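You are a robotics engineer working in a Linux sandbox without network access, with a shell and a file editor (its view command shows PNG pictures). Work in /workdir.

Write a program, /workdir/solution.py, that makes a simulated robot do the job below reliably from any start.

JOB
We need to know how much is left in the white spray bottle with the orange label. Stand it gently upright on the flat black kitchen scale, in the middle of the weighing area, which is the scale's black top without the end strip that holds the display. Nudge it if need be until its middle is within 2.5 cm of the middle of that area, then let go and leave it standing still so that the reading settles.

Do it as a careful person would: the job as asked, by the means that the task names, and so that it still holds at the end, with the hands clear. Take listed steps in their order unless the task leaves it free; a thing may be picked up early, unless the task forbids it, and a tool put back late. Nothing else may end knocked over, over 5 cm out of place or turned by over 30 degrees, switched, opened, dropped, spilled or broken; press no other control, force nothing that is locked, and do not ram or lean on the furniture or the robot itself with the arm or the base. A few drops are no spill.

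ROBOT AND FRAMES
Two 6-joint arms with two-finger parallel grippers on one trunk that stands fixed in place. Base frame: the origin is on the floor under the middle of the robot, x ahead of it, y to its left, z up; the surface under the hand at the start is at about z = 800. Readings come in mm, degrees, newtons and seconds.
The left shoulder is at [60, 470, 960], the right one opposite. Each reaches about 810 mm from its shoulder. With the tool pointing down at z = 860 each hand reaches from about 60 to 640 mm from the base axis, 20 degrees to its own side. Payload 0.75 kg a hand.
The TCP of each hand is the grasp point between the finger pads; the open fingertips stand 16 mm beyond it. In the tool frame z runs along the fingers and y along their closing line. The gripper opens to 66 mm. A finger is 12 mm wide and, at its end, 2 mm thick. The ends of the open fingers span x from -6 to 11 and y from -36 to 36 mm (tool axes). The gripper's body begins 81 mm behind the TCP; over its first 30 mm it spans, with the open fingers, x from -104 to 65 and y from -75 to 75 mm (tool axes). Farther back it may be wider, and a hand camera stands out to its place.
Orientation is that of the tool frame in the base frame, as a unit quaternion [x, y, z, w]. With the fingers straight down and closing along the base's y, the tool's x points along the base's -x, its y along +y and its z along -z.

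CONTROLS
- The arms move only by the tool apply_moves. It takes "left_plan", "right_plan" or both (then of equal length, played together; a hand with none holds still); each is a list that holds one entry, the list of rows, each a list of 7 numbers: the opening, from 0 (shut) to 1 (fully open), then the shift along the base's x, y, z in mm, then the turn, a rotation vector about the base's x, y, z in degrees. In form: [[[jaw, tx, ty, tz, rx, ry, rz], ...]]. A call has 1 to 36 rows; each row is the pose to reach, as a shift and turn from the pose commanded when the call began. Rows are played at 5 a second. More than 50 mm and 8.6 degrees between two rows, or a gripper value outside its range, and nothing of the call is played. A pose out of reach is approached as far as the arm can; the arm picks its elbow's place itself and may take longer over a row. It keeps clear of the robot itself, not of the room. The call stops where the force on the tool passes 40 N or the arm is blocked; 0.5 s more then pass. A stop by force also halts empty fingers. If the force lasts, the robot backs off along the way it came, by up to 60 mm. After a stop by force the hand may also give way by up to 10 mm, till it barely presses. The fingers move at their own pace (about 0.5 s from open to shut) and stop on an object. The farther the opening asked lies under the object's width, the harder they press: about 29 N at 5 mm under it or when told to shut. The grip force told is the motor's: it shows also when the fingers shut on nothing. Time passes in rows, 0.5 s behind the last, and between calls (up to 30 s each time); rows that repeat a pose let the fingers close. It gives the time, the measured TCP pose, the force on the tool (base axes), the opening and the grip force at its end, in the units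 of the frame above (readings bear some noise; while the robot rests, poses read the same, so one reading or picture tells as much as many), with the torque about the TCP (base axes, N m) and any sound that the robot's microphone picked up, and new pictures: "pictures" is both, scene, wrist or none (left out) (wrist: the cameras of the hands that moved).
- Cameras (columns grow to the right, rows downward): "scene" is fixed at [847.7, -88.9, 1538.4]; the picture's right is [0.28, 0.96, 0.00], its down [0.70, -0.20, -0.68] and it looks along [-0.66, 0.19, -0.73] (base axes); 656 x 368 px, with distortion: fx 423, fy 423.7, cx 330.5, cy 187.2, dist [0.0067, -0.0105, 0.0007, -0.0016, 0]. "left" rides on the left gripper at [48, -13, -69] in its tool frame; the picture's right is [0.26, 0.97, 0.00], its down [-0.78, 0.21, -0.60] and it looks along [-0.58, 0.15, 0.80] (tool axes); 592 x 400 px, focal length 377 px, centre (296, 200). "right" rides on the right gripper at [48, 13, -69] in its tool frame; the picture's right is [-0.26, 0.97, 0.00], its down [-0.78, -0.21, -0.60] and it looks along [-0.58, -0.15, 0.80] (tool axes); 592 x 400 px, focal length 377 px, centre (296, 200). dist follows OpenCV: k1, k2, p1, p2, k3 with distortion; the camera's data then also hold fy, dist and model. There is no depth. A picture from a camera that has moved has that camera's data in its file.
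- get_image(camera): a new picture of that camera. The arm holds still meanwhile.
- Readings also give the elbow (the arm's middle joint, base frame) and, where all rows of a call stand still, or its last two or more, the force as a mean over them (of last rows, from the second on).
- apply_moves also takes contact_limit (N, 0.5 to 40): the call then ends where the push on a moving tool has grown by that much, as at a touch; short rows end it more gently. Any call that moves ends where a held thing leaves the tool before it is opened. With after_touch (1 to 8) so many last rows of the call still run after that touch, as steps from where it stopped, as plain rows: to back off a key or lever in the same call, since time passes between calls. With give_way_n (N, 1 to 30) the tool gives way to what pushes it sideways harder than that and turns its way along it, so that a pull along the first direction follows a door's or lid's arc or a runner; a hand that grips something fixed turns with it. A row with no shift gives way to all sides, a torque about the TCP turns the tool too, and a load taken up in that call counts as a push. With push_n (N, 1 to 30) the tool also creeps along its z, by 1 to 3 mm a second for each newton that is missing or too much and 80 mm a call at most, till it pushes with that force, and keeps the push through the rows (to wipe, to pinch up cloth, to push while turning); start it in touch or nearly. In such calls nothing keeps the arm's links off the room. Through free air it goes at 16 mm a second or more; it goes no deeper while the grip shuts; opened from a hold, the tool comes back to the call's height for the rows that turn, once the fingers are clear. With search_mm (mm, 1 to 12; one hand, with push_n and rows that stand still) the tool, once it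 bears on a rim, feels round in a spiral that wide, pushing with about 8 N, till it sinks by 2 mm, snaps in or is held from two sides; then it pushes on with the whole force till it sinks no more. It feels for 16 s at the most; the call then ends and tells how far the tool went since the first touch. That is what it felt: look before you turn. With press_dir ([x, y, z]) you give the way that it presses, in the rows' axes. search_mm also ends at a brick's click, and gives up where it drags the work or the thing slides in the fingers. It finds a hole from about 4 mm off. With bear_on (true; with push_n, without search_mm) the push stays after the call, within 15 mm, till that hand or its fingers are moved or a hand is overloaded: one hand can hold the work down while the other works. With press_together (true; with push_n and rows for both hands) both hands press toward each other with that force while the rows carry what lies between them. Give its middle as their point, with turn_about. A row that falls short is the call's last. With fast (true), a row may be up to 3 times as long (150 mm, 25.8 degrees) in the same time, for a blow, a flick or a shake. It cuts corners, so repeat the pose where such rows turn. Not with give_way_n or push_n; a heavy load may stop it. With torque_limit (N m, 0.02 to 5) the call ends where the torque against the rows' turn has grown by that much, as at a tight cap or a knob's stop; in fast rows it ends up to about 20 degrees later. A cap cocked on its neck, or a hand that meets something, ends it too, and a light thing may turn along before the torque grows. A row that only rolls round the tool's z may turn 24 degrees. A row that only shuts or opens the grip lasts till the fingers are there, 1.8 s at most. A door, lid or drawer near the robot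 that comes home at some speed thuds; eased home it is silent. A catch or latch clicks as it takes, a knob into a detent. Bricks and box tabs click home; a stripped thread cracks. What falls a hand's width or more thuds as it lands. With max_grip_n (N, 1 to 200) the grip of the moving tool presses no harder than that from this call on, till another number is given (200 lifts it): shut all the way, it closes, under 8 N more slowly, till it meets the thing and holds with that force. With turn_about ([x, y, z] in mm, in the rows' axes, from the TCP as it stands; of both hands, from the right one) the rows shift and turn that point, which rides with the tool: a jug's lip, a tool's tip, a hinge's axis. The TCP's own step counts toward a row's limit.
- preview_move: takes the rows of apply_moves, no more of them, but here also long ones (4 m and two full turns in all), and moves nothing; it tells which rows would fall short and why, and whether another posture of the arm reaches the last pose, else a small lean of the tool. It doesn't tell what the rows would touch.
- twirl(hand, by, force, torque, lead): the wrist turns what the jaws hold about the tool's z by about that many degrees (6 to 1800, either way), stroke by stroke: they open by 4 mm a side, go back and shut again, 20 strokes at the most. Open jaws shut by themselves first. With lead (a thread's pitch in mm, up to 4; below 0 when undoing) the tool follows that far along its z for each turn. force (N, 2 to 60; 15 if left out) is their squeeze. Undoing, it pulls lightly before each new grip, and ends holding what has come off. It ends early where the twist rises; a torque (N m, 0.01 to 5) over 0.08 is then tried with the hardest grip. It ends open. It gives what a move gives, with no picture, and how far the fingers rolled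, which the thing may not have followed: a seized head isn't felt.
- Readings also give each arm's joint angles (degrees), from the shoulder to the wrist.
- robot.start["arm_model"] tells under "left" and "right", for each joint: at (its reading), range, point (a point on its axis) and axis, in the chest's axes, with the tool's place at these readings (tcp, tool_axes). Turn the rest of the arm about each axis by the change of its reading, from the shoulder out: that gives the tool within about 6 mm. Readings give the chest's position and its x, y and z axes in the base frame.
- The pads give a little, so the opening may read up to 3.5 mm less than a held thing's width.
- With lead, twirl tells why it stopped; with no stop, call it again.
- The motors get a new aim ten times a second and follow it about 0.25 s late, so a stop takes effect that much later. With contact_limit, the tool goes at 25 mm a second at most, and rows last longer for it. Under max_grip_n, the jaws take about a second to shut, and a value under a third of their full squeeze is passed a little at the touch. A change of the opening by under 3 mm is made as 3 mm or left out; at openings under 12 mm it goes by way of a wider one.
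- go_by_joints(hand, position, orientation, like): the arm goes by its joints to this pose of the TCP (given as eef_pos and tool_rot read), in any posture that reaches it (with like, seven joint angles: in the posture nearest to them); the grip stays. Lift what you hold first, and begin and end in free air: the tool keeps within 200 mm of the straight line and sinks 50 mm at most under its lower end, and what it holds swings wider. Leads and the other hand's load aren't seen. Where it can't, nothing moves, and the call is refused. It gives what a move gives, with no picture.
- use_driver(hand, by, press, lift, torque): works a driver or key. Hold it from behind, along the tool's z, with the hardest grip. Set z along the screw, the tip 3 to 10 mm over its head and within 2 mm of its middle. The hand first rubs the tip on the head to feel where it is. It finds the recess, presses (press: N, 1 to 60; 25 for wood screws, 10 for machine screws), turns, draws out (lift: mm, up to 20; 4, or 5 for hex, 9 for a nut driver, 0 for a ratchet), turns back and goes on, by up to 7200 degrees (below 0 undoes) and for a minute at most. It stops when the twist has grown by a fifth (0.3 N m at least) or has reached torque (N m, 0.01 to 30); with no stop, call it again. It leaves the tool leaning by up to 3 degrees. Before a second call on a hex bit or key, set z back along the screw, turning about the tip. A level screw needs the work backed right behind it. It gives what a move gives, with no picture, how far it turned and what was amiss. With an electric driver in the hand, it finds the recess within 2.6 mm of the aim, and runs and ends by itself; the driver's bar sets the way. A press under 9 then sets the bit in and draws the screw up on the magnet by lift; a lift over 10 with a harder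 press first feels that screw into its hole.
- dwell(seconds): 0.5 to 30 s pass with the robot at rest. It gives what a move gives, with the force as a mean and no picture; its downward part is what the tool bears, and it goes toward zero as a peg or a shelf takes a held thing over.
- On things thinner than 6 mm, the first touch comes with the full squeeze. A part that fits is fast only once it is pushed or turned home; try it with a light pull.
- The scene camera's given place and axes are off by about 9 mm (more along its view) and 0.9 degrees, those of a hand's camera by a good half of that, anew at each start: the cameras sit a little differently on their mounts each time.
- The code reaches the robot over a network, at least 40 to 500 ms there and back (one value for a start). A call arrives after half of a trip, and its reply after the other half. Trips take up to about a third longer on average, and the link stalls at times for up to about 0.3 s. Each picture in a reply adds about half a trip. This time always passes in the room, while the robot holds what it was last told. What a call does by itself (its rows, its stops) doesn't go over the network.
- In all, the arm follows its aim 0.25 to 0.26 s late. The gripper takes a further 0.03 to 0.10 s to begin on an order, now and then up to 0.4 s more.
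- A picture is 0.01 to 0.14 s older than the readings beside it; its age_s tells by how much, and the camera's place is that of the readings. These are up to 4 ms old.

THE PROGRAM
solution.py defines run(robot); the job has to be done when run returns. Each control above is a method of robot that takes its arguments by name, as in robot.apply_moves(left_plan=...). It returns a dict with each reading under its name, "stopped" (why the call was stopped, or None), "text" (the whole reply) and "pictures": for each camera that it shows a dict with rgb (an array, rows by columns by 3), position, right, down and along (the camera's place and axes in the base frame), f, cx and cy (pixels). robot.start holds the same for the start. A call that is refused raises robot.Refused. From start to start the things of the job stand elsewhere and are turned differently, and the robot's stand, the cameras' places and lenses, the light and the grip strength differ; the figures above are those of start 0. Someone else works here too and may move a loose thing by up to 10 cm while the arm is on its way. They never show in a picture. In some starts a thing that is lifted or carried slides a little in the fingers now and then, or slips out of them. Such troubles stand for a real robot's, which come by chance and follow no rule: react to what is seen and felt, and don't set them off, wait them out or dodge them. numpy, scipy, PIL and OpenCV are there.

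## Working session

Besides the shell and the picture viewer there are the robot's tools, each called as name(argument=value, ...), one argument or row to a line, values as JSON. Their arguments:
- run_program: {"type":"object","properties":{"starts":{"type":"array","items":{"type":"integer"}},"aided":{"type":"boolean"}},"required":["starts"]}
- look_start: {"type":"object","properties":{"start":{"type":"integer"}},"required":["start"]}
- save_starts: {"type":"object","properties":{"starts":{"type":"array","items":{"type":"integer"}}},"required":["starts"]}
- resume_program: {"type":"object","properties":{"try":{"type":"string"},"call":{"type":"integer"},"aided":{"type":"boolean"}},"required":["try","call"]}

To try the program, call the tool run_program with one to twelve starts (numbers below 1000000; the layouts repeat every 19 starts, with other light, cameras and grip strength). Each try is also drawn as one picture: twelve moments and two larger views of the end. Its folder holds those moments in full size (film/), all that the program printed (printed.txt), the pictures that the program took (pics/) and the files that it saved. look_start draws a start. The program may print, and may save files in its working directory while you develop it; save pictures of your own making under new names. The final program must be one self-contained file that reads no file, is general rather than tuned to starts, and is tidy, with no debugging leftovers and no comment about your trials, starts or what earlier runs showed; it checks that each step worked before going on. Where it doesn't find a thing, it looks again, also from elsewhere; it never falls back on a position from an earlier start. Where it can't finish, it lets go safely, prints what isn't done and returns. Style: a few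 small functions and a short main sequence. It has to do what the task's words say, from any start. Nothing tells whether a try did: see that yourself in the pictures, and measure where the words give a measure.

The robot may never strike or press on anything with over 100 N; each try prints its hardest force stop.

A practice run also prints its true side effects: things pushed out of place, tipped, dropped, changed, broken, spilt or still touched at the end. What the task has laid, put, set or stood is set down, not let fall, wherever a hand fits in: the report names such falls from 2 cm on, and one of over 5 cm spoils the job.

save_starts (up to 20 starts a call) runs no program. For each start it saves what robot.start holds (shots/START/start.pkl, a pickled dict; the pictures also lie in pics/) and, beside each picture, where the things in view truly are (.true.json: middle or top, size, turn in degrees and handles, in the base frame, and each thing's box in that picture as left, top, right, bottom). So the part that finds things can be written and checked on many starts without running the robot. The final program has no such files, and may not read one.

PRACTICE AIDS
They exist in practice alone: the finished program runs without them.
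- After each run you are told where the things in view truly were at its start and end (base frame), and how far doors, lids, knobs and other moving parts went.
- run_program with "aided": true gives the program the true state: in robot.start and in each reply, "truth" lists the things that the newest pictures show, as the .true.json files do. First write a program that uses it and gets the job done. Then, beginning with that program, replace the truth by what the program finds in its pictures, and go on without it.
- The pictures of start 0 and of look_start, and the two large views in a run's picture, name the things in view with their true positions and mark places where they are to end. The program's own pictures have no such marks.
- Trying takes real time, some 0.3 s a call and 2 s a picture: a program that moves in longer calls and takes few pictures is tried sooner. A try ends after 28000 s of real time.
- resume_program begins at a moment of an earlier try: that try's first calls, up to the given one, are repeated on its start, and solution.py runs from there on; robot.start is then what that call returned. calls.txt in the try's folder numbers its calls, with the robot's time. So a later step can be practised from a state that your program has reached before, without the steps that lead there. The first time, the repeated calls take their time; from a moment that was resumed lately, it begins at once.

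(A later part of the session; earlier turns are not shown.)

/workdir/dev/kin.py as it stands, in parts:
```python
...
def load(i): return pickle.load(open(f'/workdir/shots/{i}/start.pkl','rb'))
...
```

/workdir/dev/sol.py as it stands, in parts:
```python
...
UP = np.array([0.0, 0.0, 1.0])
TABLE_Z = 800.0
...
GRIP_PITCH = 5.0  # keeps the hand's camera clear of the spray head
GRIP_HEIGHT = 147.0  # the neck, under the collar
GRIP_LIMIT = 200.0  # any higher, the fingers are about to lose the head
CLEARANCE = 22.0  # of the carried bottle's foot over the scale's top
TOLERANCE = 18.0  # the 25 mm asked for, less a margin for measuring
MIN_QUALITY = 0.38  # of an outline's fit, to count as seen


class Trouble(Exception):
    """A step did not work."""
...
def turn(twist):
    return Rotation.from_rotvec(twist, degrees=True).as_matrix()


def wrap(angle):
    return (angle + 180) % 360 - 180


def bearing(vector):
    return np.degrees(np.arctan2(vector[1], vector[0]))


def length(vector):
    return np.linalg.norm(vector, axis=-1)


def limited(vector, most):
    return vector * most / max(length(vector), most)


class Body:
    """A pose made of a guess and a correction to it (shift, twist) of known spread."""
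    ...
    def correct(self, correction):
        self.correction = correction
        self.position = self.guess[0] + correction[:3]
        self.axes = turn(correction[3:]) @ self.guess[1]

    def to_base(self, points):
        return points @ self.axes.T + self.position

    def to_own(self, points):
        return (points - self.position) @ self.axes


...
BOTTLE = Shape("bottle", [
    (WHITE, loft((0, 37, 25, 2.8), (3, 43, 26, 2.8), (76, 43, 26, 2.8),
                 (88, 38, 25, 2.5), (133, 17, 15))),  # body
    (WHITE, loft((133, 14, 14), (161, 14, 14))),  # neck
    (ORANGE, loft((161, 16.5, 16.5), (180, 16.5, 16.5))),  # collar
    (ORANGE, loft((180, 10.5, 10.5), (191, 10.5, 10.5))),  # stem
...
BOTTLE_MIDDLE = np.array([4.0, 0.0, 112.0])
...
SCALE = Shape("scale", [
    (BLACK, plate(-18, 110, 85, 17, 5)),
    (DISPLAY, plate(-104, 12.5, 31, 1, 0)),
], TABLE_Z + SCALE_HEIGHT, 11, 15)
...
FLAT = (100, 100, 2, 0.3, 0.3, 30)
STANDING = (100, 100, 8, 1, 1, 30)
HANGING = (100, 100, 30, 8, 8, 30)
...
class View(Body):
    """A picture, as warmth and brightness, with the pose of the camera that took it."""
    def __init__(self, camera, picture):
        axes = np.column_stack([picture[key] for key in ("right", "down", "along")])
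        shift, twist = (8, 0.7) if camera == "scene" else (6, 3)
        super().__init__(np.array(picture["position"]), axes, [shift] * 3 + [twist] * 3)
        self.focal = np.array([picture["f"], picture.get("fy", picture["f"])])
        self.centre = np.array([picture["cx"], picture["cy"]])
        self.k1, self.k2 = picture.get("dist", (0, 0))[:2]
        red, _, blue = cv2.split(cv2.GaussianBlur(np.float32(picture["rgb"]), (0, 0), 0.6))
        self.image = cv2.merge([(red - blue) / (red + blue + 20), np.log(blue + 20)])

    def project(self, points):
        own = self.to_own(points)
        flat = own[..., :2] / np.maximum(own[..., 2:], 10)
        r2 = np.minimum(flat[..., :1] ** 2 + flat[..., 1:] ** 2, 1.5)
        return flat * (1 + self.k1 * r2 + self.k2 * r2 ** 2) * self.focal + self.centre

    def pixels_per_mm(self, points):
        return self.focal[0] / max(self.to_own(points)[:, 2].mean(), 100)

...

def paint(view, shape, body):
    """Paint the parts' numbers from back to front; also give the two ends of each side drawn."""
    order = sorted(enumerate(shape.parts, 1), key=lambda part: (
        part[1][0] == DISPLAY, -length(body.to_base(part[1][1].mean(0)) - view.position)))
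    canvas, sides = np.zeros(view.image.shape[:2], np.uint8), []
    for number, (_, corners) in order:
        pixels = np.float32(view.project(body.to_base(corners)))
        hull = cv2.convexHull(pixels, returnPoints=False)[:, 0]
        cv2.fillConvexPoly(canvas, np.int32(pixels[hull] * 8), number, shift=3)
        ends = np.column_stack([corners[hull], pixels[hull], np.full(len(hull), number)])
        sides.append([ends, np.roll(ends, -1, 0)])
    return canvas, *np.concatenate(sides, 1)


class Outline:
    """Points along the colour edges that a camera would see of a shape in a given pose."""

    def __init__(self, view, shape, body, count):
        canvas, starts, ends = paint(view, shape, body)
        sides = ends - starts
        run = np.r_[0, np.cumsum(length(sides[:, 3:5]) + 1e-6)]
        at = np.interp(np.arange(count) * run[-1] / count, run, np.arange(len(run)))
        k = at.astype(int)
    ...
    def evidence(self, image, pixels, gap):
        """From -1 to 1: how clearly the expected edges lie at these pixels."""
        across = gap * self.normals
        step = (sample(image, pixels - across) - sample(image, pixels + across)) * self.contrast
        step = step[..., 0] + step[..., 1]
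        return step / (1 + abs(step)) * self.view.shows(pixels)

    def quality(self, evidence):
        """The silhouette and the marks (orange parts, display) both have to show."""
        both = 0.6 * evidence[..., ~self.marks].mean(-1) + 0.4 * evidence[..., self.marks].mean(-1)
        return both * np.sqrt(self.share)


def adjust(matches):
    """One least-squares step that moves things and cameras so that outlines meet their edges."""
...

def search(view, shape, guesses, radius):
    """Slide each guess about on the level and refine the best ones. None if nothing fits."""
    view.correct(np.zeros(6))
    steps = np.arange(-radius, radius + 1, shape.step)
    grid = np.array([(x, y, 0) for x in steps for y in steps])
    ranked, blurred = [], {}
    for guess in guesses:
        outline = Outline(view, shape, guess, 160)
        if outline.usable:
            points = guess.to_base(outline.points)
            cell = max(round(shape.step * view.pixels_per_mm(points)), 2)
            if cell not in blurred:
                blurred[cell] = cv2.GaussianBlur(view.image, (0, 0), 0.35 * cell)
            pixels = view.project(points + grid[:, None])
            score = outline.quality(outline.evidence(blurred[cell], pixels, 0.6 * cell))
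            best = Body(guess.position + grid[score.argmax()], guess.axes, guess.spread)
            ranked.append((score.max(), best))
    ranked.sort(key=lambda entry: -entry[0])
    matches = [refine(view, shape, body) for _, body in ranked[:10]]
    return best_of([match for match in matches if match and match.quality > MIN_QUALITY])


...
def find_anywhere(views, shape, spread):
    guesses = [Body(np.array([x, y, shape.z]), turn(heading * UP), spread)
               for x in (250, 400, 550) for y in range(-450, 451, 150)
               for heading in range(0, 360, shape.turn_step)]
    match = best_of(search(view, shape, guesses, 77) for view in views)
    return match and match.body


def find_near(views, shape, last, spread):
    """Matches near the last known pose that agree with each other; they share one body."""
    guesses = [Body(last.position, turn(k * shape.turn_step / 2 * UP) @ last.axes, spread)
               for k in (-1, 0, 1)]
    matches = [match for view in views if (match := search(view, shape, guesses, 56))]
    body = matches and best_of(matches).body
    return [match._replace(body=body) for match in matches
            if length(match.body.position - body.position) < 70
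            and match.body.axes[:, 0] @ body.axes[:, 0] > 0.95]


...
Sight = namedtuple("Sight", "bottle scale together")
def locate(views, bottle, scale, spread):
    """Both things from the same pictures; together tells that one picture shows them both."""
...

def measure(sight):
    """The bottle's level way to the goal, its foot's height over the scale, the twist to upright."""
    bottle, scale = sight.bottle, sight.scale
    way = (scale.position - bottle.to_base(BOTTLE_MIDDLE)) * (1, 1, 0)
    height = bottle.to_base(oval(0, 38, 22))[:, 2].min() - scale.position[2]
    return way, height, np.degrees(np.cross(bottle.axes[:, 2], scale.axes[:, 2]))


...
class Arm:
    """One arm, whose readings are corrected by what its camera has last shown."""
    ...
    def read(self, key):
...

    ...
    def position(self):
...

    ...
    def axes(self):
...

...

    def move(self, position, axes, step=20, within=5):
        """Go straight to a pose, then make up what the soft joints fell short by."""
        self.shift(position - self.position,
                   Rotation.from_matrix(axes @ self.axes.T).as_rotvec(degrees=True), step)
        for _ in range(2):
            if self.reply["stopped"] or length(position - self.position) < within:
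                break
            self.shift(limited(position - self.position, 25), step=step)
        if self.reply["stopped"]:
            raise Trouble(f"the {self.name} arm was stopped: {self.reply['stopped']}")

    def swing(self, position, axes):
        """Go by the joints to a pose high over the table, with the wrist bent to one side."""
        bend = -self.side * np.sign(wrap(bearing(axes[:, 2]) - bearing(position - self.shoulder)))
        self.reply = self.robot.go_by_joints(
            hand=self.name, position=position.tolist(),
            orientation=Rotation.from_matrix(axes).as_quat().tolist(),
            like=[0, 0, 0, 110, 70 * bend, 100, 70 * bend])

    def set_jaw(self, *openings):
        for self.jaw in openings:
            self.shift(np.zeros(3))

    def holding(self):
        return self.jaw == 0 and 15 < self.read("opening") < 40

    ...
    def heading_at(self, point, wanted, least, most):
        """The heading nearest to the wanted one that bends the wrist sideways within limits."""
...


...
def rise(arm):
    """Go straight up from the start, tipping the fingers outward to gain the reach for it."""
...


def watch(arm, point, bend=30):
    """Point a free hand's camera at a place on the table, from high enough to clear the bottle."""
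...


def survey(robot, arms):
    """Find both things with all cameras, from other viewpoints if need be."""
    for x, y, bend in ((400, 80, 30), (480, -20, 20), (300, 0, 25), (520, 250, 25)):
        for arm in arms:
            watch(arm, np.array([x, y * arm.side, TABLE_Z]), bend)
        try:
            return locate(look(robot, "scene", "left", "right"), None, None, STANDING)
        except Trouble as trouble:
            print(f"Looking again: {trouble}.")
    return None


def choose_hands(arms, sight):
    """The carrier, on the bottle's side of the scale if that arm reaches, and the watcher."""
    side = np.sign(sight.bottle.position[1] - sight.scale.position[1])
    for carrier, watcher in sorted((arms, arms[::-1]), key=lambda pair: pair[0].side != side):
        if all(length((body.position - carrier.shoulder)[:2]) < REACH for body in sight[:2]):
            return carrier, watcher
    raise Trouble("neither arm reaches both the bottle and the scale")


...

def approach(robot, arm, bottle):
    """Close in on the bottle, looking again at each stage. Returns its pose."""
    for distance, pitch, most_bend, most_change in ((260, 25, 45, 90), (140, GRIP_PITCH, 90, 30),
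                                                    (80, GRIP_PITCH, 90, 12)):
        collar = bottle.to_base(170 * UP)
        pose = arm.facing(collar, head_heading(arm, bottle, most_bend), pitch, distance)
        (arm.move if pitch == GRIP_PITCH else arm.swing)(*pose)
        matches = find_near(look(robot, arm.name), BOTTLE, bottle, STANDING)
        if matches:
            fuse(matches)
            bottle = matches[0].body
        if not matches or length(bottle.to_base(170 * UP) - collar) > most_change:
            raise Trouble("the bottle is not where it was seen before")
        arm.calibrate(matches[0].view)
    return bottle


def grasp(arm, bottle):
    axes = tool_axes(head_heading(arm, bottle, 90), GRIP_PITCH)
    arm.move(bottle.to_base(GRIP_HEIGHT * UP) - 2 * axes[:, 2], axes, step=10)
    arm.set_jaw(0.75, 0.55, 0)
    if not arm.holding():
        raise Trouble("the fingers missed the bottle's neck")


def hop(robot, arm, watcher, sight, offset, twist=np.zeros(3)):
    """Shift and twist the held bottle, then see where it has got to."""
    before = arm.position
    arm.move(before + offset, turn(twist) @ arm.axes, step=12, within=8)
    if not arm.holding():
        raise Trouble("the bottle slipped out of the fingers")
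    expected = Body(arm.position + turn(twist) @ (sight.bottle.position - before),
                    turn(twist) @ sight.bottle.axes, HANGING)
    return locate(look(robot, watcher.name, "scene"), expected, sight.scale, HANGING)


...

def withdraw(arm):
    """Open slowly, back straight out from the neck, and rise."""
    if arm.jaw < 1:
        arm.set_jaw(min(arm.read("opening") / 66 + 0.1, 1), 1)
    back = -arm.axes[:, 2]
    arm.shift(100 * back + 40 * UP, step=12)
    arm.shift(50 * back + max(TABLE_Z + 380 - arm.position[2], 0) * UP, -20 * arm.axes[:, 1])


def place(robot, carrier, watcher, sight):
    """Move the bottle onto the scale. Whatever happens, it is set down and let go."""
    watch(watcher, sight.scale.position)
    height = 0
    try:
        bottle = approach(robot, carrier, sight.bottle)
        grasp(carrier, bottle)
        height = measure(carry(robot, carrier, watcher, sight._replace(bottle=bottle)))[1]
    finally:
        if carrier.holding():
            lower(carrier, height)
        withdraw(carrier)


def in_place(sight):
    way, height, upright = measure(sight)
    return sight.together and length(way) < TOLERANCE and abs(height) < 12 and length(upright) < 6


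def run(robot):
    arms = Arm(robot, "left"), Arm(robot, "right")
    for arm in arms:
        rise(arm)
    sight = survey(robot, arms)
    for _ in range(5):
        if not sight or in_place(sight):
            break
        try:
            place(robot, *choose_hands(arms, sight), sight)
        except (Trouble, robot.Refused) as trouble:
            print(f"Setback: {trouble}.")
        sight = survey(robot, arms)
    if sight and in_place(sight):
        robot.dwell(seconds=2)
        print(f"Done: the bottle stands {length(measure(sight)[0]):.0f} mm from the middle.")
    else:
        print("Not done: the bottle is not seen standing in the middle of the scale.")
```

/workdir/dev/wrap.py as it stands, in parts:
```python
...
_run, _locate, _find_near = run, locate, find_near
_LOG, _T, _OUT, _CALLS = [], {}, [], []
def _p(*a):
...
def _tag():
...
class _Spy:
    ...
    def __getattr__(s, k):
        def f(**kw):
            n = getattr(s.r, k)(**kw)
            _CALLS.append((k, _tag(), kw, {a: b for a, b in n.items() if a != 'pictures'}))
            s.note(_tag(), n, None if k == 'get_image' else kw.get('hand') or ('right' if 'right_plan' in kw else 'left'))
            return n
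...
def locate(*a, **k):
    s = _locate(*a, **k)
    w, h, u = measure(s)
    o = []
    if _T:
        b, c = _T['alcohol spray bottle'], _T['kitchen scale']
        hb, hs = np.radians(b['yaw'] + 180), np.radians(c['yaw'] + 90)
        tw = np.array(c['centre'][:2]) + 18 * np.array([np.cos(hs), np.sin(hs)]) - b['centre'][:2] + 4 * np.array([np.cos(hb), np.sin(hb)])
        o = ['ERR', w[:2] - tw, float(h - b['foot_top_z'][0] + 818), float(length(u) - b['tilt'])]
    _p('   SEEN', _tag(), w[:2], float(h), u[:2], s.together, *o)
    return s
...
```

```bash
cd /workdir/dev && cat > ev.py <<'E'
import sys,pickle,numpy as np,cv2
from sol import *
import sol
def tb(T):
    b=T['alcohol spray bottle'];A=turn((b['yaw']+180)*UP)
    return Body(np.r_[np.array(b['centre'][:2])-8*A[:2,0],b['foot_top_z'][0]],A,HANGING)
def ts(T):
    c=T['kitchen scale'];A=turn((c['yaw']+90)*UP)
    return Body(np.r_[np.array(c['centre'][:2])+18*A[:2,0],818],A,FLAT)
def groups(d):
    L=pickle.load(open(d+'/log.pkl','rb'));G=[];cur=None
    for tag,n,T in L[1:]:
        P=n.get('pictures') or {}
        if not P: cur=None;continue
        if cur is None: cur=[tag,{},T,n];G.append(cur)
        cur[1].update(P);cur[2]=T
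    return G
def draw(img,view,shape,body,col=(0,255,0),s=1):
    o=Outline(view,shape,body,500)
    for p in view.project(body.to_base(o.points)): cv2.circle(img,tuple(np.int32((p+.5)*s)),1,col,-1)
E
cat > t22.py <<'E'
from ev import *
G=[g for g in groups('../runs/009_start22') if g[0]=='carry']
np.set_printoptions(precision=1,suppress=True)
ims=[]
for i in (2,4,5,6,7):
    tag,P,T,n=G[i]
    for c in P:
        v=View(c,P[c]);b=tb(T)
        m=search(v,BOTTLE,[b],84)
        print(i,c,m and (round(m.quality,2),m.body.position-b.position,np.degrees(m.body.axes[:2,2])),T['alcohol spray bottle']['tilt'])
        if i in(4,5):
            im=cv2.resize(P[c]['rgb'][:,:,::-1],None,fx=1.5,fy=1.5)
            if m: draw(im,v,BOTTLE,m.body,s=1.5)
            ims.append(im[:550,100:800])
cv2.imwrite('v.png',np.vstack([np.hstack(ims[:2]),np.hstack(ims[2:])]))
E
python t22.py
```

```text
2 right (np.float64(0.62), array([-21.1,  14.7,  -2. ]), array([2.9, 0.8])) 2
2 scene (np.float64(0.56), array([ 36.4, -39.6, -17.3]), array([-2.1,  2.7])) 2
4 right (np.float64(0.65), array([-16.6,   9.4,  -3. ]), array([ 2.7, -3.9])) 1
4 scene (np.float64(0.51), array([ 38.9, -49.4, -21.5]), array([-2.1,  2.4])) 1
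5 right (np.float64(0.66), array([-15.6,   7.9,   0.9]), array([1.4, 4.7])) 5
5 scene (np.float64(0.52), array([ 37.4, -57.6, -15.2]), array([-2.7,  7.2])) 5
6 right (np.float64(0.65), array([-17.7,   8.2,  -1.6]), array([ 4.5, -4.9])) 3
6 scene (np.float64(0.48), array([ 36. , -50.4, -20.3]), array([-0.5,  1.5])) 3
7 right (np.float64(0.69), array([-12.6,   4.9,   4.5]), array([-1.1,  7.1])) 8
7 scene (np.float64(0.51), array([ 39.6, -59.9, -11.3]), array([-4.8,  9.3])) 8
```

View /workdir/dev/v.png

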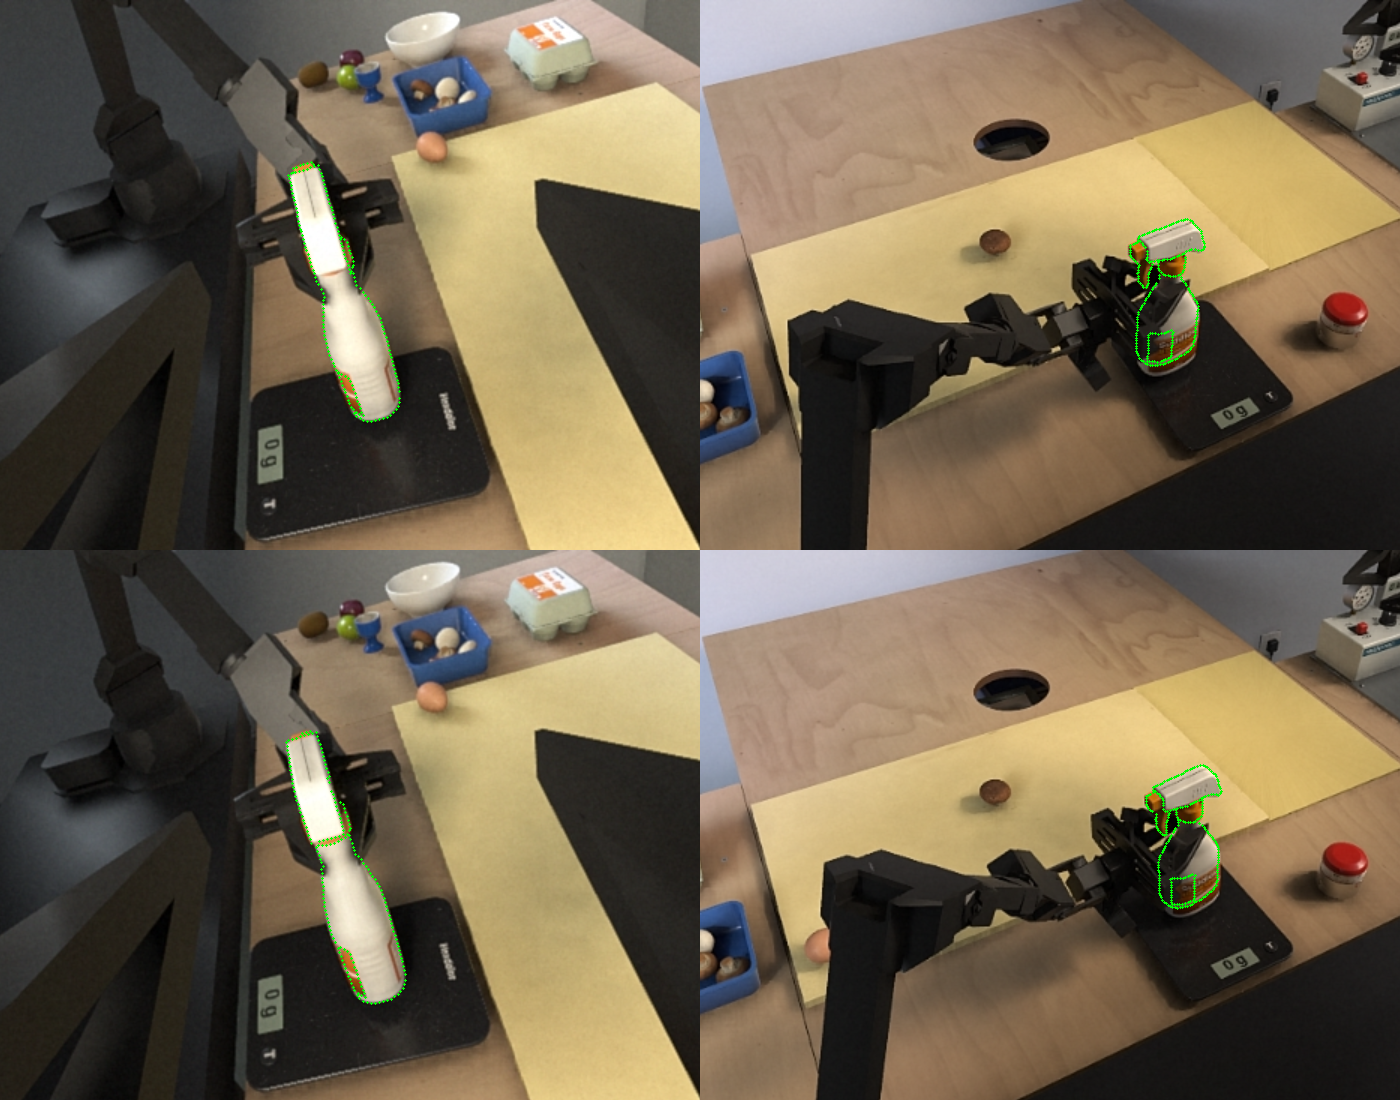

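```bash
cd /workdir && cp dev/sol.py dev/sol_009.py && python - <<'E'
s=open('dev/sol.py').read()
s=s.replace("search(view, shape, guesses, 56))]","search(view, shape, guesses, 77))]").replace("body.position) < 70","body.position) < 120")
open('dev/sol.py','w').write(s)
E
cd dev && cat > t23.py <<'E'
from ev import *
import glob
from multiprocessing import Pool
cv2.setNumThreads(1)
if len(sys.argv)>1:
    src=open('sol.py').read();a=src.index('def paint');b=src.index('class Outline')
    exec(src[a:b].replace("part[1][1].mean(0)","np.r_[part[1][1].mean(0)[:2],part[1][1][:,2].min()]"),sol.__dict__)
def f(d):
    out=[]
    for tag,P,T,n in groups(d)[:14]:
        V=[View(c,P[c]) for c in P];b,s=tb(T),ts(T)
        for c,v in zip(P,V):
            m=search(v,BOTTLE,[b],77);out.append(('q',tag+c,m.quality if m else 0))
        if tag=='approach': continue
        S=locate(V,b,s,HANGING if tag=='carry' else STANDING);w,h,u=measure(S)
        tw,th,_=measure(Sight(b,s,1))
        if length(tw)<60: out+=[('xy',tag,length(w-tw)),('h',tag,h-th),('t',tag,abs(length(u)-T['alcohol spray bottle']['tilt']))]
        if length(tw)<60:
          for c,v in zip(P,V):
            try: S=locate([v],b,s,HANGING if tag=='carry' else STANDING)
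            except Trouble: continue
            w,h,u=measure(S);out+=[('xy1',tag+c,length(w-tw)),('t1',tag+c,abs(length(u)-T['alcohol spray bottle']['tilt'])),('h1',tag+c,h-th)]
    return out
R=sum(Pool(8).map(f,sorted(glob.glob('../runs/00[89]_*'))),[])
for k in sorted(set(r[:2] for r in R)):
    x=np.array([r[2] for r in R if r[:2]==k]);print(*k,len(x),np.percentile(x,[0,10,50,90,100]).round(2))
E
nproc; export OMP_NUM_THREADS=1; time python t23.py > a.txt; python t23.py 1 > b.txt; paste a.txt b.txt | column -t -s$'\t'
```

```text
2
real	0m43.239s
user	1m23.584s
sys	0m0.447s
bash: column: command not found
```

```bash
cd /workdir/dev && paste a.txt <(sed 's/.*\[/[/' b.txt)
```

```text
h carry 29 [ 1.13  2.25  4.06  9.85 11.74]	[1.21 2.42 3.43 5.49 8.26]
h check 2 [-0.06  0.19  1.18  2.17  2.42]	[-0.08  0.16  1.13  2.11  2.35]
h survey 11 [-1.33  0.35  1.47  2.74  3.24]	[-1.22  0.25  1.3   2.76  3.7 ]
h1 carryright 29 [0.25 2.78 3.7  6.29 7.43]	[0.51 2.79 3.81 6.69 7.92]
h1 carryscene 21 [-22.75 -17.03  -7.77   1.18  10.84]	[-11.16 -10.83  -2.09   2.47  10.76]
h1 checkleft 2 [-4.94 -4.83 -4.4  -3.96 -3.85]	[-4.47 -4.37 -3.96 -3.55 -3.45]
h1 checkright 2 [-0.43 -0.39 -0.27 -0.15 -0.12]	[-0.37 -0.31 -0.11  0.1   0.15]
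h1 checkscene 1 [-8.82 -8.82 -8.82 -8.82 -8.82]	[-8.02 -8.02 -8.02 -8.02 -8.02]
h1 surveyleft 4 [1.9  2.14 2.95 3.21 3.21]	[1.92 2.12 2.88 3.21 3.23]
h1 surveyright 11 [-3.66 -0.84 -0.17  1.37  2.22]	[-3.38 -0.95 -0.11  1.36  1.55]
h1 surveyscene 9 [-8.02 -6.45 -2.31  1.74  2.19]	[-7.57 -4.62 -2.31  2.56  4.91]
q approachleft 42 [0.42 0.45 0.52 0.66 0.68]	[0.   0.   0.48 0.58 0.59]
q carryright 75 [0.55 0.59 0.64 0.68 0.69]	[0.51 0.59 0.62 0.65 0.67]
q carryscene 75 [0.   0.49 0.61 0.69 0.74]	[0.   0.43 0.55 0.63 0.69]
q checkleft 2 [0.65 0.65 0.66 0.67 0.67]	[0.59 0.59 0.6  0.61 0.61]
q checkright 2 [0.63 0.63 0.63 0.63 0.63]	[0.63 0.63 0.63 0.64 0.64]
q checkscene 2 [0.6  0.61 0.65 0.69 0.71]	[0.5  0.52 0.6  0.69 0.71]
q surveyleft 25 [0.   0.   0.49 0.59 0.64]	[0.   0.   0.44 0.55 0.63]
q surveyright 25 [0.57 0.6  0.65 0.69 0.69]	[0.53 0.57 0.62 0.65 0.68]
q surveyscene 25 [0.   0.57 0.66 0.73 0.75]	[0.   0.51 0.56 0.7  0.72]
t carry 29 [0.35 0.45 0.75 1.36 1.81]	[0.07 0.17 0.69 1.22 1.72]
t check 2 [0.53 0.65 1.12 1.59 1.71]	[0.47 0.58 1.   1.43 1.53]
t survey 11 [0.23 0.43 0.9  1.25 1.55]	[0.25 0.42 0.89 1.18 1.54]
t1 carryright 29 [0.05 0.27 0.76 4.42 5.18]	[0.1  0.27 0.75 4.49 5.36]
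t1 carryscene 21 [0.05 0.15 1.22 2.7  3.04]	[0.08 0.16 0.85 1.84 2.46]
t1 checkleft 2 [1.1  1.1  1.12 1.14 1.15]	[1.03 1.04 1.08 1.13 1.14]
t1 checkright 2 [0.68 0.69 0.73 0.77 0.78]	[0.64 0.66 0.74 0.81 0.83]
t1 checkscene 1 [2.41 2.41 2.41 2.41 2.41]	[2.26 2.26 2.26 2.26 2.26]
t1 surveyleft 4 [0.08 0.12 0.28 0.56 0.64]	[0.08 0.12 0.28 0.56 0.64]
t1 surveyright 11 [0.31 0.54 0.72 1.1  1.15]	[0.39 0.54 0.71 1.1  1.15]
t1 surveyscene 9 [0.77 0.87 1.02 1.47 2.  ]	[0.68 0.69 1.01 1.32 2.  ]
xy carry 29 [0.92 1.62 2.71 5.19 6.03]	[1.21 1.86 3.11 4.47 5.43]
xy check 2 [0.59 0.82 1.74 2.66 2.89]	[0.25 0.53 1.63 2.73 3.  ]
xy survey 11 [0.58 0.8  1.47 2.72 2.83]	[0.58 0.68 1.39 2.94 3.24]
xy1 carryright 29 [ 0.62  1.24  4.04 13.14 15.06]	[ 0.68  1.43  3.7  13.87 15.19]
xy1 carryscene 21 [ 1.76  3.13 10.85 30.79 39.2 ]	[ 1.32  2.21 10.85 19.03 27.74]
xy1 checkleft 2 [0.8  0.94 1.51 2.09 2.23]	[0.47 0.61 1.16 1.7  1.84]
xy1 checkright 2 [0.97 1.1  1.62 2.14 2.27]	[0.62 0.77 1.39 2.   2.15]
xy1 checkscene 1 [16.66 16.66 16.66 16.66 16.66]	[15.92 15.92 15.92 15.92 15.92]
xy1 surveyleft 4 [ 0.71  0.78  0.99 26.71 37.71]	[ 0.75  0.81  1.05 26.72 37.69]
xy1 surveyright 11 [0.61 0.8  1.21 1.96 3.15]	[0.59 0.64 1.14 1.72 2.9 ]
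xy1 surveyscene 9 [ 1.85  2.51  4.15  8.61 21.3 ]	[ 1.77  2.29  3.39  8.49 21.3 ]
```

```bash
cd /workdir/dev && cat > t24.py <<'E'
from ev import *
import glob
from multiprocessing import Pool
cv2.setNumThreads(1)
sol.MIN_QUALITY=0
rec=[]
_r=sol.refine
def refine(view,shape,body):
    m=_r(view,shape,body)
    if m: rec.append(m)
    return m
sol.refine=refine
def f(d):
    out=[];G=groups(d)
    for gi,(tag,P,T,n) in enumerate(G):
        b,s=tb(T),ts(T)
        if tag=='survey':
            for shape,t,sp in((BOTTLE,b,STANDING),(SCALE,s,FLAT)):
                tq=[];fq=[]
                for c in P:
                    rec.clear();find_anywhere([View(c,P[c])],shape,sp)
                    ok=[length((m.body.position-t.position)[:2])<75 and m.body.axes[:,0]@t.axes[:,0]>.9 for m in rec]
                    tq.append(max([m.quality for m,o in zip(rec,ok) if o],default=0));fq.append(max([m.quality for m,o in zip(rec,ok) if not o],default=0))
                    e='end' if gi else 'begin'
                    out+=[(shape.name+' '+e,c+' true',tq[-1],d),(shape.name+' '+e,c+' false',fq[-1],d)]
                out.append((shape.name+' '+e,'margin',max(tq)-max(fq),d))
        if tag=='approach':
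            p=P['left'];v=View('left',p);dist=length(v.position-b.to_base(170*UP));k='far' if dist>280 else 'mid' if dist>195 else 'near'
            m=find_near([v],BOTTLE,b,STANDING);out.append(('appr',k,m[0].quality,d))
            for c in('left','right'):
                m=find_near([View('left',{**p,'rgb':np.ascontiguousarray(G[0][1][c]['rgb'][::-1])})],BOTTLE,b,STANDING);out.append(('appr',k+' false',m[0].quality if m else 0,d))
    return out
R=sum(Pool(2).map(f,sorted(glob.glob(sys.argv[1]))),[])
for k in sorted(set(r[:2] for r in R)):
    rr=[r for r in R if r[:2]==k];x=np.array([r[2] for r in rr]);print(*k,len(x),np.percentile(x,[0,10,50,90,100]).round(2),rr[x.argmax() if 'false' in k[1] else x.argmin()][3][8:])
E
OMP_NUM_THREADS=1 python t24.py '../runs/009_*'
```

```text
appr far 12 [0.59 0.64 0.66 0.67 0.68] 009_start25
appr far false 24 [0.12 0.14 0.17 0.22 0.32] 009_start23
appr mid 12 [0.47 0.49 0.53 0.55 0.56] 009_start2
appr mid false 24 [0.08 0.09 0.11 0.14 0.17] 009_start15
appr near 12 [0.42 0.45 0.48 0.53 0.55] 009_start23
appr near false 24 [0.06 0.07 0.08 0.12 0.13] 009_start22
bottle begin left false 12 [0.17 0.19 0.29 0.36 0.39] 009_start15
bottle begin left true 12 [0.   0.   0.28 0.58 0.62] 009_start14
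bottle begin margin 12 [0.23 0.23 0.26 0.31 0.33] 009_start1
bottle begin right false 12 [0.3  0.3  0.34 0.4  0.43] 009_start17
bottle begin right true 12 [0.58 0.62 0.66 0.67 0.7 ] 009_start16
bottle begin scene false 12 [0.3  0.33 0.4  0.42 0.42] 009_start1
bottle begin scene true 12 [0.57 0.59 0.63 0.7  0.71] 009_start17
bottle end left false 12 [0.18 0.19 0.22 0.27 0.34] 009_start25
bottle end left true 12 [0.   0.2  0.41 0.53 0.55] 009_start25
bottle end margin 12 [0.18 0.2  0.25 0.31 0.31] 009_start11
bottle end right false 12 [0.31 0.32 0.39 0.41 0.43] 009_start15
bottle end right true 12 [0.57 0.6  0.66 0.69 0.69] 009_start16
bottle end scene false 12 [0.22 0.31 0.42 0.51 0.54] 009_start16
bottle end scene true 12 [0.29 0.54 0.68 0.74 0.76] 009_start2
scale begin left false 12 [0.25 0.28 0.35 0.41 0.45] 009_start2
scale begin left true 12 [0.   0.2  0.34 0.56 0.68] 009_start11
scale begin margin 12 [0.19 0.22 0.25 0.3  0.3 ] 009_start15
scale begin right false 12 [0.36 0.36 0.42 0.47 0.48] 009_start2
scale begin right true 12 [0.   0.56 0.7  0.73 0.74] 009_start17
scale begin scene false 12 [0.37 0.37 0.43 0.48 0.48] 009_start22
scale begin scene true 12 [0.31 0.57 0.68 0.73 0.73] 009_start2
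scale end left false 12 [0.27 0.29 0.32 0.43 0.44] 009_start16
scale end left true 12 [0.   0.   0.31 0.61 0.66] 009_start11
scale end margin 12 [0.13 0.15 0.24 0.26 0.28] 009_start1
scale end right false 12 [0.35 0.35 0.4  0.43 0.43] 009_start18
scale end right true 12 [0.   0.52 0.67 0.69 0.69] 009_start17
scale end scene false 12 [0.31 0.32 0.4  0.44 0.45] 009_start19
scale end scene true 12 [0.   0.27 0.6  0.69 0.69] 009_start2
```

```bash
cd /workdir && python - <<'E'
s=open('dev/sol.py').read()
def rep(a,b):
    global s
    assert s.count(a)==1,a
    s=s.replace(a,b)
def block(a,b,new):
    global s
    i=s.index(a);j=s.index(b,i) if b else len(s)
    s=s[:i]+new+s[j:]
rep("MIN_QUALITY = 0.38  # of an outline's fit, to count as seen\n","""FAINT, FAIR, CLEAR = 0.3, 0.38, 0.5  # qualities of an outline's fit

# Where the hands look to see the table: x, y toward their own side, bend of the wrist.
VIEWPOINTS = (400, 130, 30), (400, 250, 30), (300, 0, 25), (520, 50, 20)
""")
rep("""        shift, twist = (8, 0.7) if camera == "scene" else (6, 3)
""","""        self.on_hand = camera != "scene"
        shift, twist = (6, 3) if self.on_hand else (8, 0.7)
""")
block("def search(","def measure(",'''def search(view, shape, guesses, least):
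    """Slide each guess about on the level and refine the best ones. None if nothing fits."""
    view.correct(np.zeros(6))
    steps = np.arange(-77, 78, shape.step)
    grid = np.array([(x, y, 0) for x in steps for y in steps])
    ranked, blurred = [], {}
    for guess in guesses:
        outline = Outline(view, shape, guess, 160)
        if outline.usable:
            points = guess.to_base(outline.points)
            cell = max(round(shape.step * view.pixels_per_mm(points)), 2)
            if cell not in blurred:
                blurred[cell] = cv2.GaussianBlur(view.image, (0, 0), 0.35 * cell)
            pixels = view.project(points + grid[:, None])
            score = outline.quality(outline.evidence(blurred[cell], pixels, 0.6 * cell))
            best = Body(guess.position + grid[score.argmax()], guess.axes, guess.spread)
            ranked.append((score.max(), best))
    ranked.sort(key=lambda entry: -entry[0])
    return best_of([refine(view, shape, body) for _, body in ranked[:10]], least)


def best_of(matches, least):
    good = [match for match in matches if match and match.quality > least]
    return max(good, key=lambda match: match.quality, default=None)


def find_anywhere(views, shape, spread):
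    guesses = [Body(np.array([x, y, shape.z]), turn(heading * UP), spread)
               for x in (250, 400, 550) for y in range(-450, 451, 150)
               for heading in range(0, 360, shape.turn_step)]
    return best_of([search(view, shape, guesses, CLEAR) for view in views], CLEAR)


def find_near(views, shape, last, spread, least=FAIR):
    """Matches near the last known pose that agree with each other; they share one body."""
    guesses = [Body(last.position, turn(k * shape.turn_step / 2 * UP) @ last.axes, spread)
               for k in (-1, 0, 1)]
    matches = [match for view in views if (match := search(view, shape, guesses, least))]
    best = best_of(matches, least)
    return [match._replace(body=best.body) for match in matches
            if length(match.body.position - best.body.position) < 120
            and match.body.axes[:, 0] @ best.body.axes[:, 0] > 0.95]


def find(views, shape, last, spread):
    """Matches near the last known pose, if there is one; failing a clear one, anywhere."""
    matches = find_near(views, shape, last, spread) if last else []
    if not best_of(matches, CLEAR) and (match := find_anywhere(views, shape, spread)):
        matches = find_near(views, shape, match.body, spread)
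    return matches


def fuse(matches):
    for _ in range(3):
        adjust(matches)


def look(robot, *cameras):
    return [View(name, robot.get_image(camera=name)["pictures"][name]) for name in cameras]


# precise: one picture from a hand shows both things, so they are well measured against each other.
Sight = namedtuple("Sight", "bottle scale precise")


def locate(views, spread, last_bottle=None, last_scale=None):
    """Both things from the same pictures. None if one of them is missing."""
    bottle, scale = find(views, BOTTLE, last_bottle, spread), find(views, SCALE, last_scale, FLAT)
    if not bottle or not scale:
        return None
    fuse(bottle + scale)
    precise = any(a.view is b.view and a.view.on_hand for a in bottle for b in scale)
    return Sight(bottle[0].body, scale[0].body, precise)


''')
block("    def move(","    def swing(",'''    def move(self, position, axes, step=20, within=5):
        """Go straight to a pose, then make up what the soft joints lag by. False if stopped."""
        self.shift(position - self.position,
                   Rotation.from_matrix(axes @ self.axes.T).as_rotvec(degrees=True), step)
        for _ in range(2):
            if not self.reply["stopped"] and length(position - self.position) > within:
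                self.shift(limited(position - self.position, 25), step=step)
        return not self.reply["stopped"]

''')
block("    def swing(","    def set_jaw(",'''    def swing(self, position, axes):
        """Go by the joints to a pose high over the table. False if refused or stopped."""
        bend = -self.side * np.sign(wrap(bearing(axes[:, 2]) - bearing(position - self.shoulder)))
        try:
            self.reply = self.robot.go_by_joints(
                hand=self.name, position=position.tolist(),
                orientation=Rotation.from_matrix(axes).as_quat().tolist(),
                like=[0, 0, 0, 110, 70 * bend, 100, 70 * bend])
        except self.robot.Refused:
            return False
        return not self.reply["stopped"]

''')
block("def survey(","def choose_hands(",'''def overlook(arms, x, y, bend):
    for arm in arms:
        watch(arm, np.array([x, y * arm.side, TABLE_Z]), bend)


def survey(robot, arms):
    """Find both things with all cameras as they stand, or else from other viewpoints."""
    for viewpoint in VIEWPOINTS + VIEWPOINTS[:1]:
        sight = locate(look(robot, "scene", "left", "right"), STANDING)
        if sight and (sight.precise or length(measure(sight)[0]) > 100):
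            return sight
        overlook(arms, *viewpoint)
    raise Trouble("a standing bottle and the scale were not both found")


''')
rep("""        (arm.move if pitch == GRIP_PITCH else arm.swing)(*pose)
        matches = find_near(look(robot, arm.name), BOTTLE, bottle, STANDING)
""","""        if not (arm.move if pitch == GRIP_PITCH else arm.swing)(*pose):
            raise Trouble("the hand did not get near the bottle")
        matches = find_near(look(robot, arm.name), BOTTLE, bottle, STANDING, FAINT)
""")
rep("""    arm.move(bottle.to_base(GRIP_HEIGHT * UP) - 2 * axes[:, 2], axes, step=10)
""","""    if not arm.move(bottle.to_base(GRIP_HEIGHT * UP) - 2 * axes[:, 2], axes, step=10):
        raise Trouble("the hand was stopped on its way to the bottle's neck")
""")
block("    return locate(look(robot, watcher.name","def withdraw(",'''    for bend in (40, 30):
        if seen := locate(look(robot, watcher.name, "scene"), HANGING, expected, sight.scale):
            return seen
        watch(watcher, sight.scale.position, bend)
    return Sight(expected, sight.scale, precise=False)


def next_hop(arm, sight):
    """The shift and twist that keep the bottle clear and upright and take it toward the goal."""
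    way, height, upright = measure(sight)
    offset = (np.clip(height, CLEARANCE, CLEARANCE + 10) - height) * UP
    twist = limited(0.6 * upright, 5)
    if height < (CLEARANCE / 2 if length(way) > 40 else CLEARANCE / 4):
        return offset, twist
    heading = bearing(arm.axes[:, 2])
    final = arm.heading_at(sight.scale.position, heading, 20, 25)
    twist += wrap(final - heading) * min(1, 100 / length(way)) * UP
    lever = arm.position[2] - sight.bottle.to_base(BOTTLE_MIDDLE)[2]
    offset += limited(way, 70) + np.cross(np.radians(twist), lever * UP)
    if way @ limited(arm.position - arm.shoulder, 1) > 40:
        # The pull left over from lifting would raise the hand by about 1 mm/N as it reaches out.
        offset += min(arm.read("force")[2] + 3, 0) * UP
    return offset, twist


def carry(robot, arm, watcher, sight):
    """Lift the bottle and bring it upright over the goal in short hops, looking after each."""
    sight = hop(robot, arm, watcher, sight, (CLEARANCE - measure(sight)[1]) * UP)
    tries = 0
    for _ in range(16):
        way, _, upright = measure(sight)
        if sight.precise and length(way) < 8 + 2 * tries and length(upright) < 2.5 + tries:
            return sight
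        if sight.bottle.to_own(arm.position)[2] > GRIP_LIMIT and length(way) > 160:
            raise Trouble("the bottle slid too far in the fingers")
        tries += length(way) < TOLERANCE
        sight = hop(robot, arm, watcher, sight, *next_hop(arm, sight))
    raise Trouble("the bottle did not come to hang over the middle of the scale")


def lower(arm, free_height):
    """Go down gently till the bottle stands: the hand stops following and is pushed back."""
    arm.shift(-max(free_height - 6, 1) * UP, step=4)
    stalls = 0
    for _ in range(40):
        before = arm.position[2]
        arm.shift(-4 * UP, step=2)
        stalls = stalls + 1 if before - arm.position[2] < 1.2 and arm.read("force")[2] > 2 else 0
        if stalls == 2 or not arm.holding():
            break


''')
block("def in_place(",None,'''def in_place(sight):
    way, height, upright = measure(sight)
    return length(way) < TOLERANCE and abs(height) < 12 and length(upright) < 6


def run(robot):
    arms = Arm(robot, "left"), Arm(robot, "right")
    for arm in arms:
        rise(arm)
    overlook(arms, *VIEWPOINTS[0])
    try:
        sight = survey(robot, arms)
        for _ in range(5):
            place(robot, *choose_hands(arms, sight), sight)
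            robot.dwell(seconds=2)
            sight = survey(robot, arms)
            if in_place(sight):
                print(f"Done: the bottle stands {length(measure(sight)[0]):.0f} mm from the middle.")
                return
        raise Trouble("every attempt failed")
    except Trouble as trouble:
        print(f"Not done, the bottle is not in the middle of the scale: {trouble}.")
''')
block("def place(","def in_place(",'''def place(robot, carrier, watcher, sight):
    """One attempt to move the bottle onto the scale. Whatever happens, it is set down and let go."""
    watch(watcher, sight.scale.position)
    height = 0
    try:
        bottle = approach(robot, carrier, sight.bottle)
        grasp(carrier, bottle)
        height = measure(carry(robot, carrier, watcher, sight._replace(bottle=bottle)))[1]
    except Trouble as trouble:
        print(f"Setback: {trouble}.")
    if carrier.holding():
        lower(carrier, height)
    withdraw(carrier)


''')
open('dev/sol.py','w').write(s)
w=open('dev/wrap.py').read()
w=w.replace("def find_near(views, shape, last, spread):\n    m = _find_near(views, shape, last, spread)","def find_near(views, shape, *a):\n    m = _find_near(views, shape, *a)")
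w=w.replace("    s = _locate(*a, **k)\n","    s = _locate(*a, **k)\n    if not s:\n        _p('   NOT SEEN', _tag()); return s\n")
w=w.replace("None if k == 'get_image' else","None if k in ('get_image', 'dwell') else")
w=w.replace("            n = getattr(s.r, k)(**kw)\n","            try: n = getattr(s.r, k)(**kw)\n            except s.Refused as e:\n                _p('REFUSED', k, _tag(), str(e)); print('REFUSED', k, _tag(), e); raise\n")
open('dev/wrap.py','w').write(w)
E
cat > dev/fake.py <<'E'

# ======== development: provoke the recovery paths ========
_survey, _choose, _carry = survey, choose_hands, carry
_N = {'s': 0, 'c': 0, 'h': 0}
def _mode():
    b = _LOG[0][2].get('alcohol spray bottle') or _T['alcohol spray bottle']
    return _MODES[(int(b['centre'][0]), int(b['centre'][1]))]
def survey(robot, arms):
    s = _survey(robot, arms); _N['s'] += 1
    m = _N.setdefault('m', None) or _mode(); _N['m'] = m
    if _N['s'] == 1:
        if 'bottle' in m: s = s._replace(bottle=Body(s.bottle.position + np.r_[m['bottle'], 0], s.bottle.axes, STANDING))
        if 'scale' in m: s = s._replace(scale=Body(s.scale.position + np.r_[m['scale'], 0], s.scale.axes, FLAT))
    return s
def choose_hands(arms, sight):
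    _N['h'] += 1
    return arms[::-1] if _N['m'].get('right') and _N['h'] == 1 else _choose(arms, sight)
def carry(*a):
    global BOTTLE_MIDDLE
    _N['c'] += 1; keep = BOTTLE_MIDDLE
    if 'miss' in _N['m'] and _N['c'] == 1: BOTTLE_MIDDLE = keep + (-_N['m']['miss'][1], _N['m']['miss'][0], 0)
    try: return _carry(*a)
    finally: BOTTLE_MIDDLE = keep
E
cat dev/sol.py dev/wrap.py dev/fake.py > solution.py; cat >> solution.py <<'E'
_MODES = {(426,182): {'bottle': (0,-100)}, (358,243): {'scale': (-50,85)}, (385,116): {'miss': (0,-30)}, (294,16): {'right': 1}, (330,220): {'bottle': (-50,-55), 'miss': (30,10)}, (420,85): {'right': 1}}
E
```

```text
(no output)
```

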